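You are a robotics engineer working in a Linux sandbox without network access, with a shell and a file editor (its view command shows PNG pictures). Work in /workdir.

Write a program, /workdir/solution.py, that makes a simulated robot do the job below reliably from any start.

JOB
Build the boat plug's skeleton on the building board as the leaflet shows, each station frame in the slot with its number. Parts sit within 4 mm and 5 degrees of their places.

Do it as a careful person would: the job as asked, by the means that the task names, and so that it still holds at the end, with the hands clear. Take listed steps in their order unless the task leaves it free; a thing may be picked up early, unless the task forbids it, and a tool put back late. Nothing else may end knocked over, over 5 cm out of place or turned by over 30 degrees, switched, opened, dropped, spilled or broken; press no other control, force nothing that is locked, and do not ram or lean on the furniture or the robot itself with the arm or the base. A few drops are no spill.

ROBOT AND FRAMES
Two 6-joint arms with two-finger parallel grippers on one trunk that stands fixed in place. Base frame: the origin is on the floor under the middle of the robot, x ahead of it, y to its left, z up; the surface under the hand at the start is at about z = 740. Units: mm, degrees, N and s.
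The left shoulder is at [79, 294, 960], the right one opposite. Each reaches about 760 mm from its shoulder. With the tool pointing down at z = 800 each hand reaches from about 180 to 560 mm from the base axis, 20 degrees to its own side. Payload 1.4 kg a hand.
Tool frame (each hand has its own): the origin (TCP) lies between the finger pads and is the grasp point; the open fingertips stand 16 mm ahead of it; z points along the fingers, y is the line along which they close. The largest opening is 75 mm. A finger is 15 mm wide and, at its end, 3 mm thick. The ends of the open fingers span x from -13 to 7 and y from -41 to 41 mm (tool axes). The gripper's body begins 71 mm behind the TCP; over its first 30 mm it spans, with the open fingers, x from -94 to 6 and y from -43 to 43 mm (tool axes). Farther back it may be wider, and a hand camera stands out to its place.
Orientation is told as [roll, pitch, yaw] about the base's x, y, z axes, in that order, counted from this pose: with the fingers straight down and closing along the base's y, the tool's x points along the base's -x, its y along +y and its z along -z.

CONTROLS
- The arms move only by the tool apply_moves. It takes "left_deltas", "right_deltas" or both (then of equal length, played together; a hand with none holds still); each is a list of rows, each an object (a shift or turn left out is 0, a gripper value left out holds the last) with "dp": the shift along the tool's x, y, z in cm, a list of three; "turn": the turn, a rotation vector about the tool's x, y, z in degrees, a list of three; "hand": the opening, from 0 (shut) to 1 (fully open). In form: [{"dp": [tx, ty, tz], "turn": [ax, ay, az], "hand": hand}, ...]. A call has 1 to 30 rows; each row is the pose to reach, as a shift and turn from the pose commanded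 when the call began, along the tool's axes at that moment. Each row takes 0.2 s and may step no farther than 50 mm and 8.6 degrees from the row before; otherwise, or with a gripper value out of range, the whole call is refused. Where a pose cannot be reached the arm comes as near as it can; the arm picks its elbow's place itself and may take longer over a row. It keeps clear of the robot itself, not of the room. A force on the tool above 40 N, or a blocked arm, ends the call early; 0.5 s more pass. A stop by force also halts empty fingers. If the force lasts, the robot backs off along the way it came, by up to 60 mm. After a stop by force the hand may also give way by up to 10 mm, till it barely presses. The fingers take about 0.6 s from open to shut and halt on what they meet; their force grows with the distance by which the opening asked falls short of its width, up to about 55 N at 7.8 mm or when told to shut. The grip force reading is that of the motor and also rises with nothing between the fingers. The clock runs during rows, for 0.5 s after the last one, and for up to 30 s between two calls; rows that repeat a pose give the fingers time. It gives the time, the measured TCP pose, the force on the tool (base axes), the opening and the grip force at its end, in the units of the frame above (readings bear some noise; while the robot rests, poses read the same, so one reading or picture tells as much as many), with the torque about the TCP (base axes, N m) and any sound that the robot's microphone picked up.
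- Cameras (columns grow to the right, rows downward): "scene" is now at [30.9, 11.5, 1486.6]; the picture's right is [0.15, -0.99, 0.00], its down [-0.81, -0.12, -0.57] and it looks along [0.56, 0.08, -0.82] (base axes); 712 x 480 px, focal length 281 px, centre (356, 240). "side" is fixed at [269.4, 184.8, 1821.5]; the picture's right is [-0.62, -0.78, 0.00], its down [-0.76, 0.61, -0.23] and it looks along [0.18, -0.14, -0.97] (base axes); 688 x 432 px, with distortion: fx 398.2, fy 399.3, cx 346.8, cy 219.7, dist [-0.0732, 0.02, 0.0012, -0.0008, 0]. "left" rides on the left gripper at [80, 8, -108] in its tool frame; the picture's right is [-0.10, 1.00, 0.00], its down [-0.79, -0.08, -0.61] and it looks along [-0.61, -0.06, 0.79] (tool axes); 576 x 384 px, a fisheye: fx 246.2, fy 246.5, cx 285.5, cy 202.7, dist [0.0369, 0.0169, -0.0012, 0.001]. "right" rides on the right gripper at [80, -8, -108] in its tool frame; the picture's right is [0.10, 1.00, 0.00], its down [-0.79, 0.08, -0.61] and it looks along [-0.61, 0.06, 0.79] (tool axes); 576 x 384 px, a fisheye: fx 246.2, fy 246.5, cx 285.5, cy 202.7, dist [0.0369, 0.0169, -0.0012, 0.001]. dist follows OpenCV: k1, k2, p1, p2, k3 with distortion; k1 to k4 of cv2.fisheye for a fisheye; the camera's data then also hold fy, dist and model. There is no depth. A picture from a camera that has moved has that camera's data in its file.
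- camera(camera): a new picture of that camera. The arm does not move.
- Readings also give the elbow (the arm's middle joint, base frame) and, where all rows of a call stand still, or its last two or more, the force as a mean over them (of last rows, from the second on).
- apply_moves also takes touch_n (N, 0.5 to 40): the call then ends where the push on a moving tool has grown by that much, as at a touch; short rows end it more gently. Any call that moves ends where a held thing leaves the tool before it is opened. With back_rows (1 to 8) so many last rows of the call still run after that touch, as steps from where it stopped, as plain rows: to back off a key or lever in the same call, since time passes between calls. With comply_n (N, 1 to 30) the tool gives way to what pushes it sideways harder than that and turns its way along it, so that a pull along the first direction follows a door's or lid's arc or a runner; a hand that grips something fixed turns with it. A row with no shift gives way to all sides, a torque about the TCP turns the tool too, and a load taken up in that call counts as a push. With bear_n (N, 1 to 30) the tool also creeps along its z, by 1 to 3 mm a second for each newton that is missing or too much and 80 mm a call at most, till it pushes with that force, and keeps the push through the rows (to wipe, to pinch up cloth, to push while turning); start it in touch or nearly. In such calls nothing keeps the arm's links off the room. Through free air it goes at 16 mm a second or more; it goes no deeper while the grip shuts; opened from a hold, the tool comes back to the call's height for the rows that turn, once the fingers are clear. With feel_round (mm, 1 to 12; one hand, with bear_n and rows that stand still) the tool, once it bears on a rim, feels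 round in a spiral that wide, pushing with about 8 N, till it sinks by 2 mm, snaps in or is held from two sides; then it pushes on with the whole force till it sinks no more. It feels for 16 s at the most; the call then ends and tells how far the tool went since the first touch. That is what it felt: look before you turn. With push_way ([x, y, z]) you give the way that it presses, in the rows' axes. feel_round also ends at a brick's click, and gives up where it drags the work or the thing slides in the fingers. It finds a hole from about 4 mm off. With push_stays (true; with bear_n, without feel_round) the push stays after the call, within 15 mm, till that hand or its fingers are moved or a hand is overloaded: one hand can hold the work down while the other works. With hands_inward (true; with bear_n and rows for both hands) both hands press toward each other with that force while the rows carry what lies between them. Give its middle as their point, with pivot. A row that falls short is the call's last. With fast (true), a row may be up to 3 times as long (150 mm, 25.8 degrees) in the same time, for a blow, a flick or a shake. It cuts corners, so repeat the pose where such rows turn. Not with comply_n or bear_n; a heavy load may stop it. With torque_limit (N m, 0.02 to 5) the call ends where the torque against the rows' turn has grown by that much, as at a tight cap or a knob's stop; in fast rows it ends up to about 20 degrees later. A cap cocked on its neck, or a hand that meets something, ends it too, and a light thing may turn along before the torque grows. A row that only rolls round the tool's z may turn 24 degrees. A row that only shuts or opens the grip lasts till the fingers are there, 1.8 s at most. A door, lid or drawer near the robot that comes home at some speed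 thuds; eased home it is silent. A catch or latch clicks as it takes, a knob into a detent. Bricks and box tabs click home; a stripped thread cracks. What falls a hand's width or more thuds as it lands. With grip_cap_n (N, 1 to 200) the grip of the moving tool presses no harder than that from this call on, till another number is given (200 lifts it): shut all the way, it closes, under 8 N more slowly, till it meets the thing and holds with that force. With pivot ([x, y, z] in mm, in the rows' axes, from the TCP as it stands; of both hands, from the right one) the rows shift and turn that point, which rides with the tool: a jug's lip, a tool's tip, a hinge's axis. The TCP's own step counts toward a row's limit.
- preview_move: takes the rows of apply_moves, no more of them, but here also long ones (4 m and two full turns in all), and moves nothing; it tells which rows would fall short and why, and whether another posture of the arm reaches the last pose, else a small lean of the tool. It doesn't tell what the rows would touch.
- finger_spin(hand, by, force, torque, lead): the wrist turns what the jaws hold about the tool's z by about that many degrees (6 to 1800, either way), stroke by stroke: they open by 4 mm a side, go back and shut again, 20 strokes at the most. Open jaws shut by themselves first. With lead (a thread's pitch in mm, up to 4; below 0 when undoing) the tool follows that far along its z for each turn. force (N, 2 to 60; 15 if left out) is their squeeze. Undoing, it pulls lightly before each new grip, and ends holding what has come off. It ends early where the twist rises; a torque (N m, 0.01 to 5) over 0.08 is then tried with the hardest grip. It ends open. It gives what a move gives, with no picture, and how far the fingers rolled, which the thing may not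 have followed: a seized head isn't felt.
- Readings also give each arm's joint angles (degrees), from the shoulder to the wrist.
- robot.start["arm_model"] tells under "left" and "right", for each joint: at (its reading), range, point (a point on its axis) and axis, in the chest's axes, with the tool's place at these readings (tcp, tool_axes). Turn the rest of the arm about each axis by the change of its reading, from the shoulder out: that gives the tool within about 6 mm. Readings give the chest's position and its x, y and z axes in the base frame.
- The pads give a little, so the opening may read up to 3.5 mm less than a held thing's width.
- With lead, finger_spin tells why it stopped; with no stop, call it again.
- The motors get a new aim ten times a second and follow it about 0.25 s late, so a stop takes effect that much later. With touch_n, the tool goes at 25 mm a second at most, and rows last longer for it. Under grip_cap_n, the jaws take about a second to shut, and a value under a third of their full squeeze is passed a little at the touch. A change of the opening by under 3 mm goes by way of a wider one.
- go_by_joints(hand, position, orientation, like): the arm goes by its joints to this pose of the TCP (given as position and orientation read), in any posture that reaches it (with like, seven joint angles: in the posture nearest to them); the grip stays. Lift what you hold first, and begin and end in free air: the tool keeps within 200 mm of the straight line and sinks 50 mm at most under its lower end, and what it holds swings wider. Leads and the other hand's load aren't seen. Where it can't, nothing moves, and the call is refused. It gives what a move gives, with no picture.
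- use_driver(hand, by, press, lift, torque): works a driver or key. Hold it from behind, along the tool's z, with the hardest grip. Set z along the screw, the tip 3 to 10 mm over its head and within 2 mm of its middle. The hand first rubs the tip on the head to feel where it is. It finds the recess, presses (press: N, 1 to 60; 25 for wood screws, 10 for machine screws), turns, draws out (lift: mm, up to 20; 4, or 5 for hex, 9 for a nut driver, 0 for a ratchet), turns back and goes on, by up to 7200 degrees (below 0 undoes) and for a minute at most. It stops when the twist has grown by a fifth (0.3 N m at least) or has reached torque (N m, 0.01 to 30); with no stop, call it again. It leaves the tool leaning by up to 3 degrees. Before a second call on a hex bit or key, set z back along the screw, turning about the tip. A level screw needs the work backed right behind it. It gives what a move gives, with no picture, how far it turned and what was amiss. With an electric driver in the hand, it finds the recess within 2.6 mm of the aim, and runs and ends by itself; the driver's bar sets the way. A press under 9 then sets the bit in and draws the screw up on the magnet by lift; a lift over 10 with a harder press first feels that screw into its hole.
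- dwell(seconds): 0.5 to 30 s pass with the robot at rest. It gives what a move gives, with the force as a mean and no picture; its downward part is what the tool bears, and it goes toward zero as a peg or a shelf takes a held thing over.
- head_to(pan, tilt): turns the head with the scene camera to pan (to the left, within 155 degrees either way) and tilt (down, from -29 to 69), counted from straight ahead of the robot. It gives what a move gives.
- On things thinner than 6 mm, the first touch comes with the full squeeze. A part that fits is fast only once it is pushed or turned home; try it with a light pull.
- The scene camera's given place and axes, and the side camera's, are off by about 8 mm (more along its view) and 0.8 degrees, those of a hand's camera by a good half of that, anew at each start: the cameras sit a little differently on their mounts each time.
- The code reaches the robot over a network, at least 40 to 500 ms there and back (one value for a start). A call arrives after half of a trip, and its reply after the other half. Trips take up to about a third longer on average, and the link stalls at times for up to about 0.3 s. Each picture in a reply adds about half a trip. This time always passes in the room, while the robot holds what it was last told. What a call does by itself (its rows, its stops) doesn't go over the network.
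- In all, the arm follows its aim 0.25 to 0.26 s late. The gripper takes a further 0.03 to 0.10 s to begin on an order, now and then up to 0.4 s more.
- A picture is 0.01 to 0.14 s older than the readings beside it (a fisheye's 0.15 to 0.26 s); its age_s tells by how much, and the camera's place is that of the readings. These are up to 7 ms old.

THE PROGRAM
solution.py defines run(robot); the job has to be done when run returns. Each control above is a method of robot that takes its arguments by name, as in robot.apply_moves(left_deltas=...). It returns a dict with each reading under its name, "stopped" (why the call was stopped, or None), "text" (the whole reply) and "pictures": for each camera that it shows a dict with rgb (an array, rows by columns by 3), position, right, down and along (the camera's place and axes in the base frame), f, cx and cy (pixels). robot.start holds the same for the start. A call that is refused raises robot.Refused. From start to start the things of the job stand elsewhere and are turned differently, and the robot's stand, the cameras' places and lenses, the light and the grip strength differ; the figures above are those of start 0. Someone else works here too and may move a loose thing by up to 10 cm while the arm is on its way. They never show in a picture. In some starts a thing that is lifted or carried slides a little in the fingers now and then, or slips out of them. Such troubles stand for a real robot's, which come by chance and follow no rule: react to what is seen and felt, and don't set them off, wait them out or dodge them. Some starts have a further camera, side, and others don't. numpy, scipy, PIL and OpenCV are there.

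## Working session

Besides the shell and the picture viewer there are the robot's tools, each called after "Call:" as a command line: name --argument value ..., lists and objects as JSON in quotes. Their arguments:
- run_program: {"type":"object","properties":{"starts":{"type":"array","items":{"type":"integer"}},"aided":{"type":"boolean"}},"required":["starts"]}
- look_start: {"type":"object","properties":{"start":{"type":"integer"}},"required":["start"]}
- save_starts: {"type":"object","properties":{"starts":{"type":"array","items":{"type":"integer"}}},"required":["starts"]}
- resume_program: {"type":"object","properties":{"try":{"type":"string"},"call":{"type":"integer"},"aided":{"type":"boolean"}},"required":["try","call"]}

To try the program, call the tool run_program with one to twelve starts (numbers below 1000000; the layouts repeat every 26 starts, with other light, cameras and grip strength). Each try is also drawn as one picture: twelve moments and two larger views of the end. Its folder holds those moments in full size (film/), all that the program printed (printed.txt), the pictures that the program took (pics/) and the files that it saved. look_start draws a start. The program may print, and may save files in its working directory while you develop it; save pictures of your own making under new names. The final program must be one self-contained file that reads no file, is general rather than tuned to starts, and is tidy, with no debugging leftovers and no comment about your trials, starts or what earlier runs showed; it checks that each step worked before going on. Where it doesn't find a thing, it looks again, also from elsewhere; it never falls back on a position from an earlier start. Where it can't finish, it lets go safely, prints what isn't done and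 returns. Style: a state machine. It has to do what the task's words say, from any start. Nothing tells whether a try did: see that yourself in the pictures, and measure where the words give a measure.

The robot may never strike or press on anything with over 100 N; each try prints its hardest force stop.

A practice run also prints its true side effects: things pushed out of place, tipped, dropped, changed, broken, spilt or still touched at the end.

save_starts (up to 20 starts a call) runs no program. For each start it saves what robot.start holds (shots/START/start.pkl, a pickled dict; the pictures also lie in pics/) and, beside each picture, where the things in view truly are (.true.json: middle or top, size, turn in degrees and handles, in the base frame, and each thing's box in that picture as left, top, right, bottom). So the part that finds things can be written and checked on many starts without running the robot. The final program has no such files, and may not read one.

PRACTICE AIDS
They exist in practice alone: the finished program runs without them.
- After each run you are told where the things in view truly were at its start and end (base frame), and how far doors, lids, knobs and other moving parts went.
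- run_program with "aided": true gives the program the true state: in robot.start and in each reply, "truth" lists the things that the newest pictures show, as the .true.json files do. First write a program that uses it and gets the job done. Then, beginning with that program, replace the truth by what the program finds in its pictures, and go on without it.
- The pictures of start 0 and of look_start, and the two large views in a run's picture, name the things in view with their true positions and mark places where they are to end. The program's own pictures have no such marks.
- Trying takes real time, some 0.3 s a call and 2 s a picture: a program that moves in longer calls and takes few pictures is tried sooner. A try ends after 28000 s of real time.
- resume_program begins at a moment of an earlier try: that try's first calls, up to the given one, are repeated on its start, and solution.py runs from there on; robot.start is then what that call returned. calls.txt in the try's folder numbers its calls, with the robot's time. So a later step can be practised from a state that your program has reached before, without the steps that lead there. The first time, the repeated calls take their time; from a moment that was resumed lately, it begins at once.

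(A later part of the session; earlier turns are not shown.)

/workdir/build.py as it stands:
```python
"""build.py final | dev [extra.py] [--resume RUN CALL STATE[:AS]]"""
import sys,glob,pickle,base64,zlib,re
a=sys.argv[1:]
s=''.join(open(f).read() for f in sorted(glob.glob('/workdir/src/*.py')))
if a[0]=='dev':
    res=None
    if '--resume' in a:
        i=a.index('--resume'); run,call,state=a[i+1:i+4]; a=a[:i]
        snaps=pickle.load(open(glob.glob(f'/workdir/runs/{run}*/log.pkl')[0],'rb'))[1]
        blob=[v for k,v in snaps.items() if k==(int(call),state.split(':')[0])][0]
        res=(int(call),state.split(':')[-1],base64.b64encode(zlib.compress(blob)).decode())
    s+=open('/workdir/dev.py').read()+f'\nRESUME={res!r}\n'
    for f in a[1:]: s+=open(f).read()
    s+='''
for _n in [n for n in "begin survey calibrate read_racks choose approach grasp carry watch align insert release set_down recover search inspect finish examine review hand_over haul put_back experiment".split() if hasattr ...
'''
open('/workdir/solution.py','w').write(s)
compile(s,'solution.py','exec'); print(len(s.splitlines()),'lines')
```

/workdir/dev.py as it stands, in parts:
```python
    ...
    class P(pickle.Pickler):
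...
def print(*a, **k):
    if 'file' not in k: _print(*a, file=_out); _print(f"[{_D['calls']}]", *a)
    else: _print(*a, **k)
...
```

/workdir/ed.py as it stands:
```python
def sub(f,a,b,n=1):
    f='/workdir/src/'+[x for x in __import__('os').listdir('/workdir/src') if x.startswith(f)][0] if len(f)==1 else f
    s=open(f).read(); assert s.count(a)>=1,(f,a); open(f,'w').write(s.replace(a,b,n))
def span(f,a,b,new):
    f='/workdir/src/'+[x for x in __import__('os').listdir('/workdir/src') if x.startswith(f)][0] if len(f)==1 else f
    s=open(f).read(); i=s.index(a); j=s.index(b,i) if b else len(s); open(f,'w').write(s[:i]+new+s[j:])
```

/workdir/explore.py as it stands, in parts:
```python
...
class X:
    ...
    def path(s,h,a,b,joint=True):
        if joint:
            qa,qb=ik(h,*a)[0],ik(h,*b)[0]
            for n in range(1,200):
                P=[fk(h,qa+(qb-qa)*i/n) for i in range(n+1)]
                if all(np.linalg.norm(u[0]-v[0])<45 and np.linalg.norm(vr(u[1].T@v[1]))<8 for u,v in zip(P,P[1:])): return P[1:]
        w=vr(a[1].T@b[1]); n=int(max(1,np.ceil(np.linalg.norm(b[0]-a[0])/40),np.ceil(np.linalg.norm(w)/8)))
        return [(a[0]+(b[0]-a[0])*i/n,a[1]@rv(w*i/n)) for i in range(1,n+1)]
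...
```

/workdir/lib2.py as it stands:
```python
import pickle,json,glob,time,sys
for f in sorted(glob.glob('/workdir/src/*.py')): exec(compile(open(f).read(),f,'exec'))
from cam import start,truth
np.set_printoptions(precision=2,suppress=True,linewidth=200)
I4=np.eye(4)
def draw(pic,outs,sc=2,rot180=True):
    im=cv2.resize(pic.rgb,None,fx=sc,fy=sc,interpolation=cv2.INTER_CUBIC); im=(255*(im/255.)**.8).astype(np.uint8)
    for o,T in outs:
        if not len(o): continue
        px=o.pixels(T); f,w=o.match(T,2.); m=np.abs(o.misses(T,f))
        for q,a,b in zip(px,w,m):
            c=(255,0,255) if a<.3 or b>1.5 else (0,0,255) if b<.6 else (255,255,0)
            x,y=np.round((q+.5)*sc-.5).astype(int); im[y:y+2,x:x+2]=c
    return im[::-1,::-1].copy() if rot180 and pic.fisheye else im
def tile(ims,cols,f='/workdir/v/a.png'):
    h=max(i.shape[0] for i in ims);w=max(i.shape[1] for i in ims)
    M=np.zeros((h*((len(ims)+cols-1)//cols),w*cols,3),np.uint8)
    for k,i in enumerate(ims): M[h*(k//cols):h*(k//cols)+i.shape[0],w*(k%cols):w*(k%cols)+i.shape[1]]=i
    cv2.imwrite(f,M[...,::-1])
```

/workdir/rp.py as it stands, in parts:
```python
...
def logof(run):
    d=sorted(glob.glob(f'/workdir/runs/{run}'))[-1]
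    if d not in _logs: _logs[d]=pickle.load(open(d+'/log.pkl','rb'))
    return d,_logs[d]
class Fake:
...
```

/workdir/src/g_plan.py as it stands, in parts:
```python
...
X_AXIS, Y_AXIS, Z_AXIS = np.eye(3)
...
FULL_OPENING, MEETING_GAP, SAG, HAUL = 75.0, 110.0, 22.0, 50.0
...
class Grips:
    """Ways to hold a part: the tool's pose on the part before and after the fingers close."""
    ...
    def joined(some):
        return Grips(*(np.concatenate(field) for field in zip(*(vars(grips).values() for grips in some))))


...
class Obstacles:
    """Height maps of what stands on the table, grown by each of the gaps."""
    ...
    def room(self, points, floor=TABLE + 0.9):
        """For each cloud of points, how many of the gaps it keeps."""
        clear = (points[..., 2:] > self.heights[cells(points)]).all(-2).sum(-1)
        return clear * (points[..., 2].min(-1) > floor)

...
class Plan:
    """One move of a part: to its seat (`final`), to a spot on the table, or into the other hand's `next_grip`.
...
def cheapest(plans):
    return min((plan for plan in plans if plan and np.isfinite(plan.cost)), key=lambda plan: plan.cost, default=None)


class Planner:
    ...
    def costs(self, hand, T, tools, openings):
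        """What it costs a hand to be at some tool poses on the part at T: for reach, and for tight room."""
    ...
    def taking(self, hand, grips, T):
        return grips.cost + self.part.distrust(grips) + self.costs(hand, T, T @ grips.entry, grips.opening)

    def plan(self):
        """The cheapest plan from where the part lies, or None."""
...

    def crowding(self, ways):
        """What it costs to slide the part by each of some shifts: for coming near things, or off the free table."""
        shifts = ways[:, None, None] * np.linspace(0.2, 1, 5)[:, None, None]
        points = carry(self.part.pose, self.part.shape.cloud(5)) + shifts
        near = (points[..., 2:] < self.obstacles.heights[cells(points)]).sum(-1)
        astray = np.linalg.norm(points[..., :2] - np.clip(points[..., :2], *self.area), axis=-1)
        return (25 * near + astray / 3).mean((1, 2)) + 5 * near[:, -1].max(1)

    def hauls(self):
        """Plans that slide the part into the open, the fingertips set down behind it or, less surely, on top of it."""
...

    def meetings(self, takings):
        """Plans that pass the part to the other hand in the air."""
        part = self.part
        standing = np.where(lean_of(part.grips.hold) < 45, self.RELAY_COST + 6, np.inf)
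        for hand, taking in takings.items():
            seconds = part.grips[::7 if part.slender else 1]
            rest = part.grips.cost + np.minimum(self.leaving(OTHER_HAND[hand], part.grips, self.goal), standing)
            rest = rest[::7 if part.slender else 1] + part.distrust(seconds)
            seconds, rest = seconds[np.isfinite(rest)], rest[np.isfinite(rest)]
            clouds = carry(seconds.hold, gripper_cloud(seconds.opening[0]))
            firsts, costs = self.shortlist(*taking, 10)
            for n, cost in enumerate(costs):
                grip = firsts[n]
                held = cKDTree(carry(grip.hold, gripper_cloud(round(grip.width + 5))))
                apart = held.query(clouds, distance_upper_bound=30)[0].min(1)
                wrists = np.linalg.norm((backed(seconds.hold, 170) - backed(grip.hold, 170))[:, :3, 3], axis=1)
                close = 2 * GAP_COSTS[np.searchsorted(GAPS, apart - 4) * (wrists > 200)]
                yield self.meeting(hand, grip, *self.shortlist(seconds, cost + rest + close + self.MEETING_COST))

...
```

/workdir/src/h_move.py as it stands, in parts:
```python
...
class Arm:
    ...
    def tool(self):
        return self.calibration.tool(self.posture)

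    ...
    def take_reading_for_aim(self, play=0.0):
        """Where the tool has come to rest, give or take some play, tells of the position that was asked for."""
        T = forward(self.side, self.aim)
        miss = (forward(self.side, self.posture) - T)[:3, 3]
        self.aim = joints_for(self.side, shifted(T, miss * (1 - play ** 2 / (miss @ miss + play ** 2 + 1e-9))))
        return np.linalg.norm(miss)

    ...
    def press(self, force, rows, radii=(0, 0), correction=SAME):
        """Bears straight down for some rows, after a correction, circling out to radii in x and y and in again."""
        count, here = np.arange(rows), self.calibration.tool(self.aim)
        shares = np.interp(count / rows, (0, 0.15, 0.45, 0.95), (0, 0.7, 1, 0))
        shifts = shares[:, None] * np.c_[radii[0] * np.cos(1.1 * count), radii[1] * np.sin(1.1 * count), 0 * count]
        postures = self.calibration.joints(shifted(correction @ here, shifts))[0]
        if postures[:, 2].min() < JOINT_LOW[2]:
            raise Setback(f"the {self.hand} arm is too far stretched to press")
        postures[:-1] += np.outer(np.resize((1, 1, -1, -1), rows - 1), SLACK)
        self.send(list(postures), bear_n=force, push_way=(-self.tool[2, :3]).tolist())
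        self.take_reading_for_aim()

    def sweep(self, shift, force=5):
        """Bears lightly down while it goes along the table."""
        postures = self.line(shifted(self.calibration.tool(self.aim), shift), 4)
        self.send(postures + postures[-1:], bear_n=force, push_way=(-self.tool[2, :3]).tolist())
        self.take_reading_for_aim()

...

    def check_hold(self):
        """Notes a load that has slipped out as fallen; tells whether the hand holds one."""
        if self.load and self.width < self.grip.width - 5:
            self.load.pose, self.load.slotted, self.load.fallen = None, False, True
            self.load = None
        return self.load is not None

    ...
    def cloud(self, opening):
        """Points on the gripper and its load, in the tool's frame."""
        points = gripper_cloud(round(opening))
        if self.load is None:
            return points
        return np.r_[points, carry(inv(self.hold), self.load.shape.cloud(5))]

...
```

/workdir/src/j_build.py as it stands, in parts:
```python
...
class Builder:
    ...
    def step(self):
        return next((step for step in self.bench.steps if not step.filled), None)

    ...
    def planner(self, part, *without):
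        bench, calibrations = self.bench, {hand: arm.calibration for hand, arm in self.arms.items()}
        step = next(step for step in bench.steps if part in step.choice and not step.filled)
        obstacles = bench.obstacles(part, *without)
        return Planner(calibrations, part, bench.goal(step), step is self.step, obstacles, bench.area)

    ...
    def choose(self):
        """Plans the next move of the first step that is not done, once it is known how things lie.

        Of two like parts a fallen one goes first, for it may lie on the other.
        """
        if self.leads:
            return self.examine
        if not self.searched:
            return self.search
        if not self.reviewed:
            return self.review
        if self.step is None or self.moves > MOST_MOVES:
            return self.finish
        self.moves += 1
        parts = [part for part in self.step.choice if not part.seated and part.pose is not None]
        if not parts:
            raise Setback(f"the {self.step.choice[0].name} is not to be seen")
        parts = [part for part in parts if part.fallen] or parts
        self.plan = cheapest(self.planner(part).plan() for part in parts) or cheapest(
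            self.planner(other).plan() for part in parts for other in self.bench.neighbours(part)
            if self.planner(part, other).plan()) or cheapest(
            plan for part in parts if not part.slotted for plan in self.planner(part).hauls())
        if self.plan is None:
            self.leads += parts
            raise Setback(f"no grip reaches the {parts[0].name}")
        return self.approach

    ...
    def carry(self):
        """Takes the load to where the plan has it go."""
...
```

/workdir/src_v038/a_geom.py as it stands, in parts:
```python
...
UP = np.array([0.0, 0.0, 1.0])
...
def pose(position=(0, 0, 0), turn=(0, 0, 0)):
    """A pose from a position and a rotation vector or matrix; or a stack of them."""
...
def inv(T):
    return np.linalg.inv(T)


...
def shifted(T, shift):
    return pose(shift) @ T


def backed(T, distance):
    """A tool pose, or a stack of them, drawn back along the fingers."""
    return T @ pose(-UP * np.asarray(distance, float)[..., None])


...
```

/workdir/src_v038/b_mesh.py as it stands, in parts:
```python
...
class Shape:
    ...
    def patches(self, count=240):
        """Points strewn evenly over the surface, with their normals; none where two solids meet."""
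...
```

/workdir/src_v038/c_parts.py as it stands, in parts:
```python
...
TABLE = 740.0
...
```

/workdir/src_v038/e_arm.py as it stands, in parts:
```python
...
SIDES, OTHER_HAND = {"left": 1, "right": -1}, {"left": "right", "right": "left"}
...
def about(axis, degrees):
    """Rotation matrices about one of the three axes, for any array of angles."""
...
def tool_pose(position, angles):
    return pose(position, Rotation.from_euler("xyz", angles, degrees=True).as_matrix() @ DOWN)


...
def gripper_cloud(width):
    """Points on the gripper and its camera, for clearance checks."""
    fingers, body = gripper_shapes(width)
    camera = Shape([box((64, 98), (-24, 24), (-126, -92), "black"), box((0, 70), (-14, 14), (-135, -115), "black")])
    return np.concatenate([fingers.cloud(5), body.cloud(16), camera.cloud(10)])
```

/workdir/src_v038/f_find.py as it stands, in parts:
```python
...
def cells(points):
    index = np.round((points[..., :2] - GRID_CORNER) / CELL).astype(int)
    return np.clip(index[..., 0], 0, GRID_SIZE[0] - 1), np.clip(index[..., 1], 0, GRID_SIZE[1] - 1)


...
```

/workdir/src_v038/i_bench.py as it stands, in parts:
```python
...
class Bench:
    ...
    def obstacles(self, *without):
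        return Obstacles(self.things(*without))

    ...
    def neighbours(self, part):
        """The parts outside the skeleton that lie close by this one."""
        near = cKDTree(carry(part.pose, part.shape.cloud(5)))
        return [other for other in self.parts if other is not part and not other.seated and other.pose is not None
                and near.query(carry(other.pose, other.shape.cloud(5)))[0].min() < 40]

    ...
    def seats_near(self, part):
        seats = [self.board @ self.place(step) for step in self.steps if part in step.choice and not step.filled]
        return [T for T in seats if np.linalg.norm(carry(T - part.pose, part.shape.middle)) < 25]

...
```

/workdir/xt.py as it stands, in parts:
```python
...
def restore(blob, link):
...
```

```bash
cd /workdir
python3 - <<'E'
exec(open('ed.py').read())
span('j','''        self.plan = cheapest(self.planner(part).plan() for part in parts) or cheapest(''','''        if self.plan is None:
            self.leads += parts''','''        self.plan = cheapest(self.planner(part).plan() for part in parts) or self.make_room(parts)
''')
sub('j','''    def check_hold(self):''','''    def make_room(self, parts):
        """A plan for parts that no grip reaches: to stand aside what is in the way, or else to slide one out."""
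        bench = self.bench
        in_the_way = [other for part in parts for other in bench.neighbours(part) if self.planner(part, other).plan()]
        lying = [part for part in parts if not part.slotted and not bench.seats_near(part)]
        return (cheapest(self.planner(other).plan() for other in in_the_way)
                or cheapest(plan for part in lying for plan in self.planner(part).hauls()))

    def check_hold(self):''')
E
cat > h45.py <<'E'
exec(open('rp.py').read())
d,(log,snaps)=logof('032_start83')
b=restore(snaps[106,'choose'],Fake(log[0],d)); part=b.step.choice[0]; P=b.planner(part); T=part.pose
g=Grips.joined([part.grips,part.spare_grips])
for dx in (-50,0,50,100,150):
    t=time.time()
    print(dx,[round(float(min(P.taking(h,g,shifted(T,(dx,dy,0))).min() for h in SIDES)),0) for dy in (-100,-50,0,50,100,150)],round(time.time()-t,1))
m=carry(T,part.shape.middle)
print([ (a,round(float(min(P.taking(h,g,pose(m,UP*a)@pose(-m)@T).min() for h in SIDES)),0)) for a in range(-90,91,15)])
E
python3 h45.py
```

```text
-50 [11.0, inf, inf, inf, 11.0, inf] 0.1
0 [8.0, 17.0, inf, 19.0, 19.0, inf] 0.1
50 [7.0, 11.0, 17.0, 16.0, inf, 8.0] 0.1
100 [6.0, 15.0, 17.0, inf, inf, inf] 0.1
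150 [6.0, inf, inf, inf, inf, inf] 0.1
[(-90, 10.0), (-75, 10.0), (-60, 9.0), (-45, 8.0), (-30, 11.0), (-15, 16.0), (0, inf), (15, inf), (30, 11.0), (45, 8.0), (60, 8.0), (75, 6.0), (90, 2.0)]
```

```bash
cd /workdir; python3 - <<'E'
exec(open('ed.py').read())
span('g','    def crowding(self, ways):','    def meetings(self, takings):','''    def drawbacks(self, ways):
        """What speaks against each of some slides: coming near things, leaving the free table, and poor grips there."""
        part, shifts = self.part, ways[:, None, None] * np.linspace(0.2, 1, 5)[:, None, None]
        points = carry(part.pose, part.shape.cloud(5)) + shifts
        near = (points[..., 2:] < self.obstacles.heights[cells(points)]).sum(-1)
        astray = np.linalg.norm(points[..., :2] - np.clip(points[..., :2], *self.area), axis=-1)
        grips = Grips.joined([part.grips, part.spare_grips])[::5 if part.slender else 1]
        takings = [min(self.taking(hand, grips, shifted(part.pose, way)).min() for hand in SIDES) for way in ways]
        return (25 * near + astray / 3).mean((1, 2)) + 5 * near[:, -1].max(1) + np.minimum(takings, 25) / 3

    def hauls(self):
        """Plans that slide the part into the open, the fingertips set down behind it or, less surely, on top of it."""
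        shape, T, headings = self.part.shape, self.part.pose, about(2, np.arange(0, 360, 15)) @ X_AXIS
        points, normals = carry(T, shape.patches()[0]), shape.patches()[1] @ T[:3, :3].T
        on_top, facing = normals[:, 2:] > 0.75, normals @ headings.T
        levers = np.abs((points - points.mean(0)) @ np.cross(UP, headings).T) / np.linalg.norm(shape.high)
        cost = self.drawbacks(HAUL * headings) + 12 * (facing + levers + on_top)
        cost[~on_top & (facing > -0.6)] = np.inf
        rng = np.random.default_rng(0)
        spots = rng.choice(np.flatnonzero(normals[:, 2] > -0.5), 6000)
        tips = (points + 7 * np.where(on_top, UP, normals))[spots]
        tools = backed(tool_pose(tips, rng.uniform((-35, -50, -100), (35, 25, 100), (len(tips), 3))), 16)
        free = Obstacles([(shape, T)]).room(carry(tools, gripper_cloud(0))) > 0
        holds, cost, shut = inv(T) @ tools[free], cost[spots[free]], np.zeros(free.sum())
        grips, targets = Grips(holds, holds, shut, shut, cost.min(1)), shifted(T, HAUL * headings[cost.argmin(1)])
        for hand in SIDES if free.any() else ():
            total = self.taking(hand, grips, T) + self.costs(hand, T, targets @ holds, shut)
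            yield Plan(total.min(), hand, self.part, grips[total.argmin()], targets[total.argmin()])

''')
sub('h','''    def sweep(self, shift, force=5):''','''    def sweep(self, shift):''')
sub('h','bear_n=force, push_way=(-self.tool[2, :3]).tolist())\n        self.take_reading_for_aim()\n\n    def shift','bear_n=5, push_way=(-self.tool[2, :3]).tolist())\n        self.take_reading_for_aim()\n\n    def shift')
E
awk 'length>120 {print FILENAME": "FNR}' src/*.py; python3 h43.py 032_start83 034_start90; python3 - <<'E'
# stress: hauls on random resting poses of every part must not raise
exec(open('rp.py').read())
d,(log,snaps)=logof('030_start38'); keys=[k for k in snaps if k[1]=='approach']; rng=np.random.default_rng(0)
import resource
for key in keys[::2]:
    b=restore(snaps[key],Fake(log[0],d)); part=b.plan.part
    R=Rotation.random(random_state=rng).as_matrix(); T=pose(np.zeros(3),R); m=carry(T,part.shape.middle)
    part.pose=shifted(T,(rng.uniform(150,900)-m[0],rng.uniform(-700,700)-m[1],TABLE-carry(T,part.shape.vertices)[:,2].min())); part.fallen=True; part.slotted=False
    t=time.time(); h=b.make_room([part]); print(part.name,carry(part.pose,part.shape.middle).round(),h and (h.part.name,h.hand,round(h.cost),h.grip.width,(h.target-part.pose)[:3,3].round()),round(time.time()-t,1))
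print(resource.getrusage(0).ru_maxrss/1000,'MB')
E
python3 - <<'E'
import cv2,numpy as np,glob,os
print(' '.join(os.path.basename(f)[:5] for f in sorted(glob.glob('/workdir/runs/039_start99/pics/*.png')) if 400<int(os.path.basename(f)[:3])<600))
E
```

```text
032_start83 90 bow block [ 299. -354.  771.] area [[221.0, -415.0], [542.0, 489.0]] plan None
     left 28.3 way [ 48. -13.   0.] tip [ 279 -324  786][ 32 -44 -98] [20. 24. 21.] 0.9
     right -3.0 way [-43.  25.   0.] tip [ 328 -370  775][-3  2 72] [ -4. -27.  61.] 1.2
032_start83 106 bow block [ 300. -355.  769.] area [[221.0, -415.0], [542.0, 489.0]] plan None
     left 22.5 way [50.  0.  0.] tip [ 291 -315  790][-30 -42 -30] [34. 24. 30.] 0.7
     right -2.6 way [-48. -13.   0.] tip [ 329 -348  784][ -1   3 -75] [ 18. -13.  61.] 1.0
034_start90 573 keel batten [443. -69. 751.] area [[271.0, -611.0], [590.0, 376.0]] plan None
     left 19.5 way [-48. -13.   0.] tip [449  74 756][ 15 -24 -96] [   5. -144.   24.] 1.9
     right 13.4 way [-48.  13.   0.] tip [ 448 -148  753][-14  -5  81] [-0. 79. 28.] 2.4
034_start90 596 keel batten [443. -43. 755.] area [[271.0, -611.0], [590.0, 376.0]] plan None
     left 18.1 way [-35. -35.   0.] tip [437 131 746][-15 -18   9] [  2. 174.   6.] 1.8
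     right 11.9 way [-48.  13.   0.] tip [ 446 -138  764][-33  -9  96] [ -4. -94.  30.] 2.2
fin [437. -31. 755.] low 740.0 plan None
     left 11.0 way [-35. -35.   0.] tip [453  10 763][ -2 -30 -34] [-4. 43. 39.] 2.2
     right 9.3 way [-35.  35.   0.] tip [431 -67 760][ -3 -21  52] [ -5. -36.  28.] 2.9
fin [437. -31. 755.] low 740.0 plan None
     left 8.9 way [-35. -35.   0.] tip [440   5 760][ -1 -23 -40] [  6. -36.  27.] 2.5
     right 8.9 way [-35. -35.   0.] tip [440   5 760][ -1 -23 -40] [  6. -36.  27.] 3.2
bow block [760. 578. 782.] None 1.1
bow block [ 762. -696.  770.] None 0.6
frame 1 [797.  58. 792.] None 0.9
frame 2 [653. 206. 816.] ('frame 2', 'left', 18, np.float64(0.0), array([-13., -48.,   0.])) 0.8
frame 4 [664. 211. 790.] ('frame 4', 'left', 25, np.float64(0.0), array([13., 48.,  0.])) 1.8
frame 6 [ 544. -266.  773.] ('frame 6', 'right', 58, np.float64(0.0), array([ 25., -43.,   0.])) 1.7
stringer [ 579. -249.  852.] ('keel batten', 'right', 32, np.int64(12), array([-217.,  153., -105.])) 12.8
keel batten [320. 172. 772.] ('keel batten', 'left', -1, np.float64(0.0), array([-35., -35.,   0.])) 1.7
fin [ 807. -618.  777.] None 0.7
541.004 MB
403_l 404_r 408_r 415_s 418_r 423_r 428_r 429_l 434_r 435_l 437_r 438_l 440_r 441_l 443_r 444_l 446_r 447_l 449_r 450_l 453_r 454_l 457_r 458_l 460_r 461_l 463_r 464_l 466_r 467_l 469_r 470_l 473_r 474_l 476_r 477_l 480_r 481_l 483_r 484_l 486_r 487_l 489_r 490_l 493_r 494_l 496_r 497_l 499_r 500_l 502_r 503_l 506_r 507_l 514_r 516_r 523_r 526_r 535_s 538_r 544_l 549_l 554_l 555_r 559_l 560_r 562_l 563_r 565_l 566_r 568_l 569_r 572_r 580_s 583_l 588_l 595_l 596_r 599_l
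```

```bash
cd /workdir; sed -i 's|np.minimum(takings, 25) / 3|np.minimum(takings, 40) / 2|' src/g_plan.py; python3 h43.py 032_start83 034_start90 | cut -c1-110; python3 - <<'E'
import cv2,numpy as np
ims=[]
for n in ['408_right','429_left','435_left','447_left','487_left','507_left']:
    im=cv2.imread(f'runs/039_start99/pics/{n}.png')[::-1,::-1]
    im=cv2.resize(np.ascontiguousarray(im[100:340,78:498]),(735,420),interpolation=cv2.INTER_CUBIC)
    cv2.putText(im,n,(4,16),0,0.55,(0,255,255),2); ims.append(im)
cv2.imwrite('v/a.png',np.vstack([np.hstack(ims[k:k+2]) for k in (0,2,4)]))
E
```

```text
032_start83 90 bow block [ 299. -354.  771.] area [[221.0, -415.0], [542.0, 489.0]] plan None
     left 24.5 way [50.  0.  0.] tip [ 290 -314  792][-30 -42 -30] [34. 24. 30.] 1.0
     right 0.9 way [50.  0.  0.] tip [ 301 -351  814][ 2  0 17] [ 4. 24. 63.] 1.3
032_start83 106 bow block [ 300. -355.  769.] area [[221.0, -415.0], [542.0, 489.0]] plan None
     left 25.4 way [50.  0.  0.] tip [ 291 -315  790][-30 -42 -30] [34. 24. 30.] 0.7
     right 1.3 way [50.  0.  0.] tip [ 302 -352  813][ 2  0 17] [ 4. 24. 63.] 1.0
034_start90 573 keel batten [443. -69. 751.] area [[271.0, -611.0], [590.0, 376.0]] plan None
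     left 31.2 way [-48. -13.   0.] tip [449  74 756][ 15 -24 -96] [   5. -144.   24.] 1.6
     right 25.1 way [-48.  13.   0.] tip [ 448 -148  753][-14  -5  81] [-0. 79. 28.] 2.1
034_start90 596 keel batten [443. -43. 755.] area [[271.0, -611.0], [590.0, 376.0]] plan None
     left 29.8 way [-35. -35.   0.] tip [437 131 746][-15 -18   9] [  2. 174.   6.] 1.8
     right 23.5 way [-48.  13.   0.] tip [ 446 -138  764][-33  -9  96] [ -4. -94.  30.] 2.2
fin [437. -31. 755.] low 740.0 plan None
     left 22.7 way [-35. -35.   0.] tip [453  10 763][ -2 -30 -34] [-4. 43. 39.] 2.1
     right 21.0 way [-35.  35.   0.] tip [431 -67 760][ -3 -21  52] [ -5. -36.  28.] 2.7
fin [437. -31. 755.] low 740.0 plan None
     left 20.5 way [-35. -35.   0.] tip [440   5 760][ -1 -23 -40] [  6. -36.  27.] 2.0
     right 20.5 way [-35. -35.   0.] tip [440   5 760][ -1 -23 -40] [  6. -36.  27.] 2.5
```

View /workdir/v/a.png

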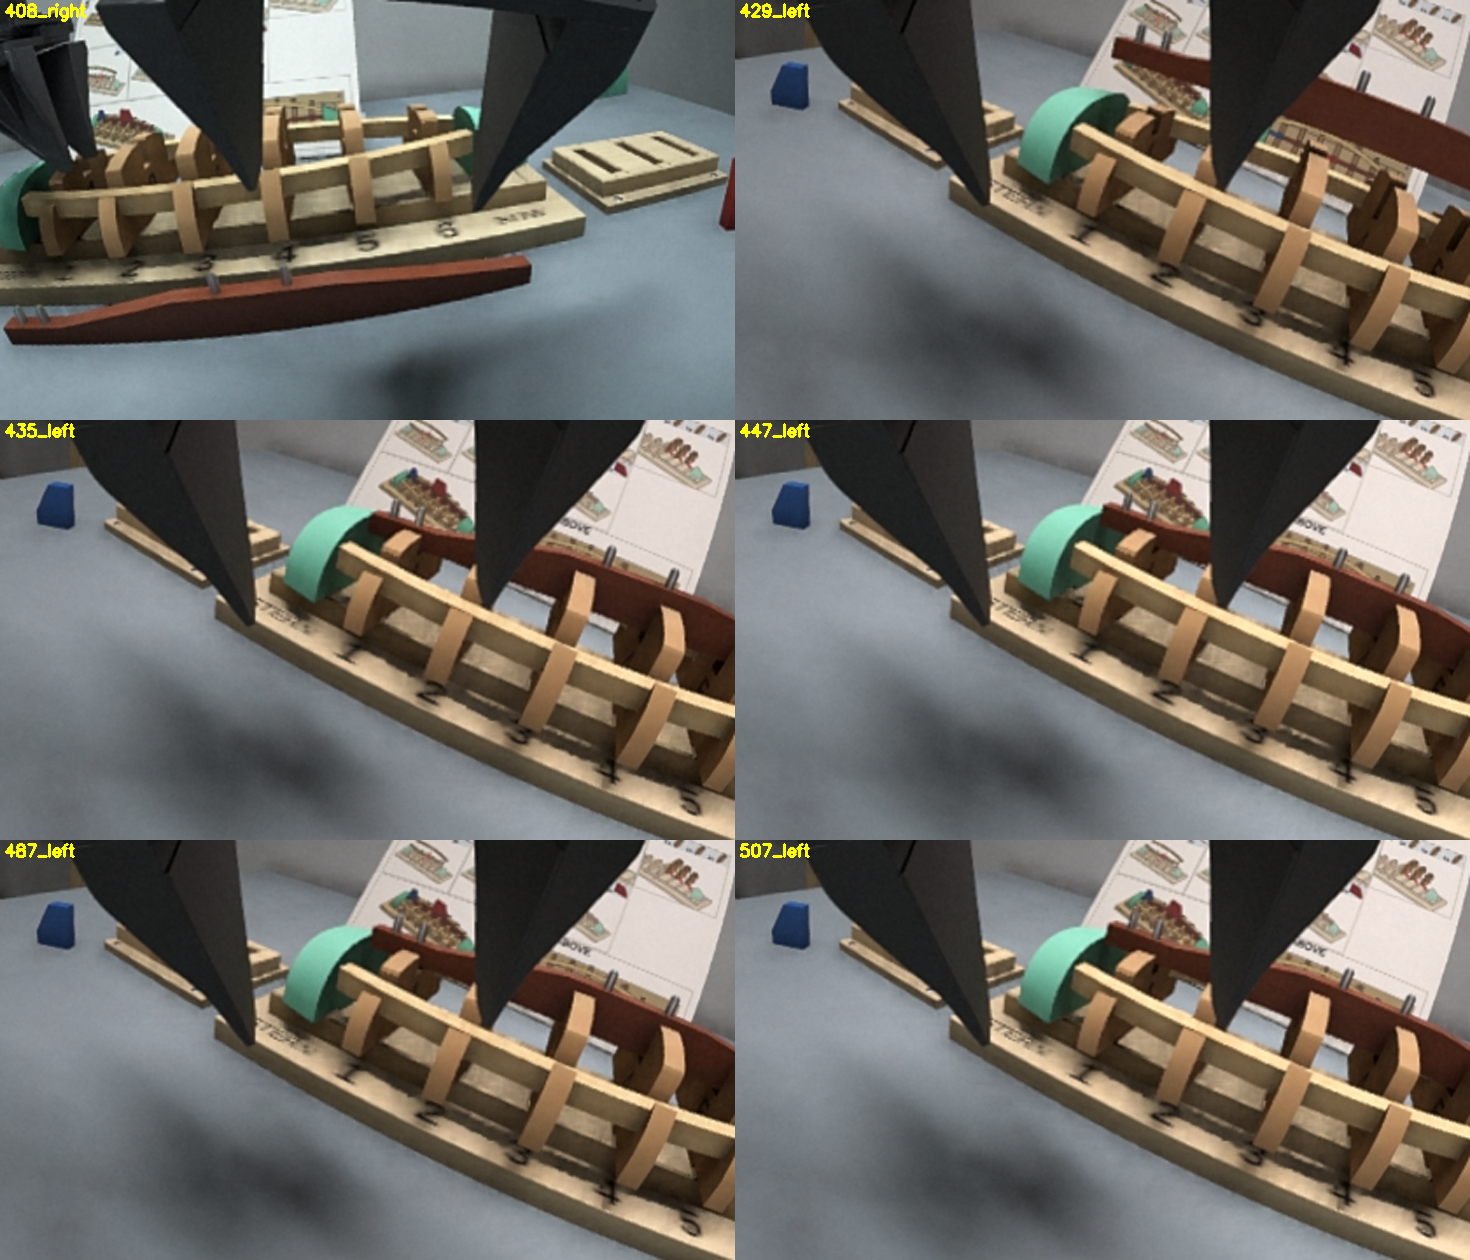

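```bash
cd /workdir; python3 build.py final; awk 'length>120' solution.py; cp solution.py sol_v044.py; rm -rf src_v044; cp -r src src_v044; diff sol_v038.py solution.py | grep -v "^[<>] *$" | tail -62
```

```text
2555 lines
>         """What speaks against each of some slides: coming near things, leaving the free table, and poor grips there."""
>         part, shifts = self.part, ways[:, None, None] * np.linspace(0.2, 1, 5)[:, None, None]
>         points = carry(part.pose, part.shape.cloud(5)) + shifts
>         near = (points[..., 2:] < self.obstacles.heights[cells(points)]).sum(-1)
>         astray = np.linalg.norm(points[..., :2] - np.clip(points[..., :2], *self.area), axis=-1)
>         grips = Grips.joined([part.grips, part.spare_grips])[::5 if part.slender else 1]
>         takings = [min(self.taking(hand, grips, shifted(part.pose, way)).min() for hand in SIDES) for way in ways]
>         return (25 * near + astray / 3).mean((1, 2)) + 5 * near[:, -1].max(1) + np.minimum(takings, 40) / 2
>     def hauls(self):
>         """Plans that slide the part into the open, the fingertips set down behind it or, less surely, on top of it."""
>         shape, T, headings = self.part.shape, self.part.pose, about(2, np.arange(0, 360, 15)) @ X_AXIS
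>         points, normals = carry(T, shape.patches()[0]), shape.patches()[1] @ T[:3, :3].T
>         on_top, facing = normals[:, 2:] > 0.75, normals @ headings.T
>         levers = np.abs((points - points.mean(0)) @ np.cross(UP, headings).T) / np.linalg.norm(shape.high)
>         cost = self.drawbacks(HAUL * headings) + 12 * (facing + levers + on_top)
>         cost[~on_top & (facing > -0.6)] = np.inf
>         rng = np.random.default_rng(0)
>         spots = rng.choice(np.flatnonzero(normals[:, 2] > -0.5), 6000)
>         tips = (points + 7 * np.where(on_top, UP, normals))[spots]
>         tools = backed(tool_pose(tips, rng.uniform((-35, -50, -100), (35, 25, 100), (len(tips), 3))), 16)
>         free = Obstacles([(shape, T)]).room(carry(tools, gripper_cloud(0))) > 0
>         holds, cost, shut = inv(T) @ tools[free], cost[spots[free]], np.zeros(free.sum())
>         grips, targets = Grips(holds, holds, shut, shut, cost.min(1)), shifted(T, HAUL * headings[cost.argmin(1)])
>         for hand in SIDES if free.any() else ():
>             total = self.taking(hand, grips, T) + self.costs(hand, T, targets @ holds, shut)
>             yield Plan(total.min(), hand, self.part, grips[total.argmin()], targets[total.argmin()])
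1505a1538,1543
>     def sweep(self, shift):
>         """Bears lightly down while it goes along the table."""
>         postures = self.line(shifted(self.calibration.tool(self.aim), shift), 4)
>         self.send(postures + postures[-1:], bear_n=5, push_way=(-self.tool[2, :3]).tolist())
>         self.take_reading_for_aim()
2101a2140,2147
>     def make_room(self, parts):
>         """A plan for parts that no grip reaches: to stand aside what is in the way, or else to slide one out."""
>         bench = self.bench
>         in_the_way = [other for part in parts for other in bench.neighbours(part) if self.planner(part, other).plan()]
>         lying = [part for part in parts if not part.slotted and not bench.seats_near(part)]
>         return (cheapest(self.planner(other).plan() for other in in_the_way)
>                 or cheapest(plan for part in lying for plan in self.planner(part).hauls()))
2285,2287c2331
<         self.plan = cheapest(self.planner(part).plan() for part in parts) or cheapest(
<             self.planner(other).plan() for part in parts for other in self.bench.neighbours(part)
<             if self.planner(part, other).plan())
---
>         self.plan = cheapest(self.planner(part).plan() for part in parts) or self.make_room(parts)
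2316c2360,2373
<         return self.grasp
---
>         return self.grasp if plan.grip.width else self.haul
>     def haul(self):
>         """Slides a part that no grip reaches into the open; it needs a close look after that."""
>         arm, part = self.arm, self.plan.part
>         entry, way = part.pose @ self.plan.grip.entry, carry(self.plan.target - part.pose, part.shape.middle)
>         part.fallen = True
>         arm.glide(hovering(part, part.pose, entry))
>         arm.settle(arm.line(entry), size=1.4)
>         arm.press(2, 5)
>         arm.sweep(way * (1, 1, 0))
>         part.pose = self.plan.target
>         arm.glide(hovering(part, part.pose, arm.tool))
>         raise Setback(f"the {part.name} had to be slid into the open")
```

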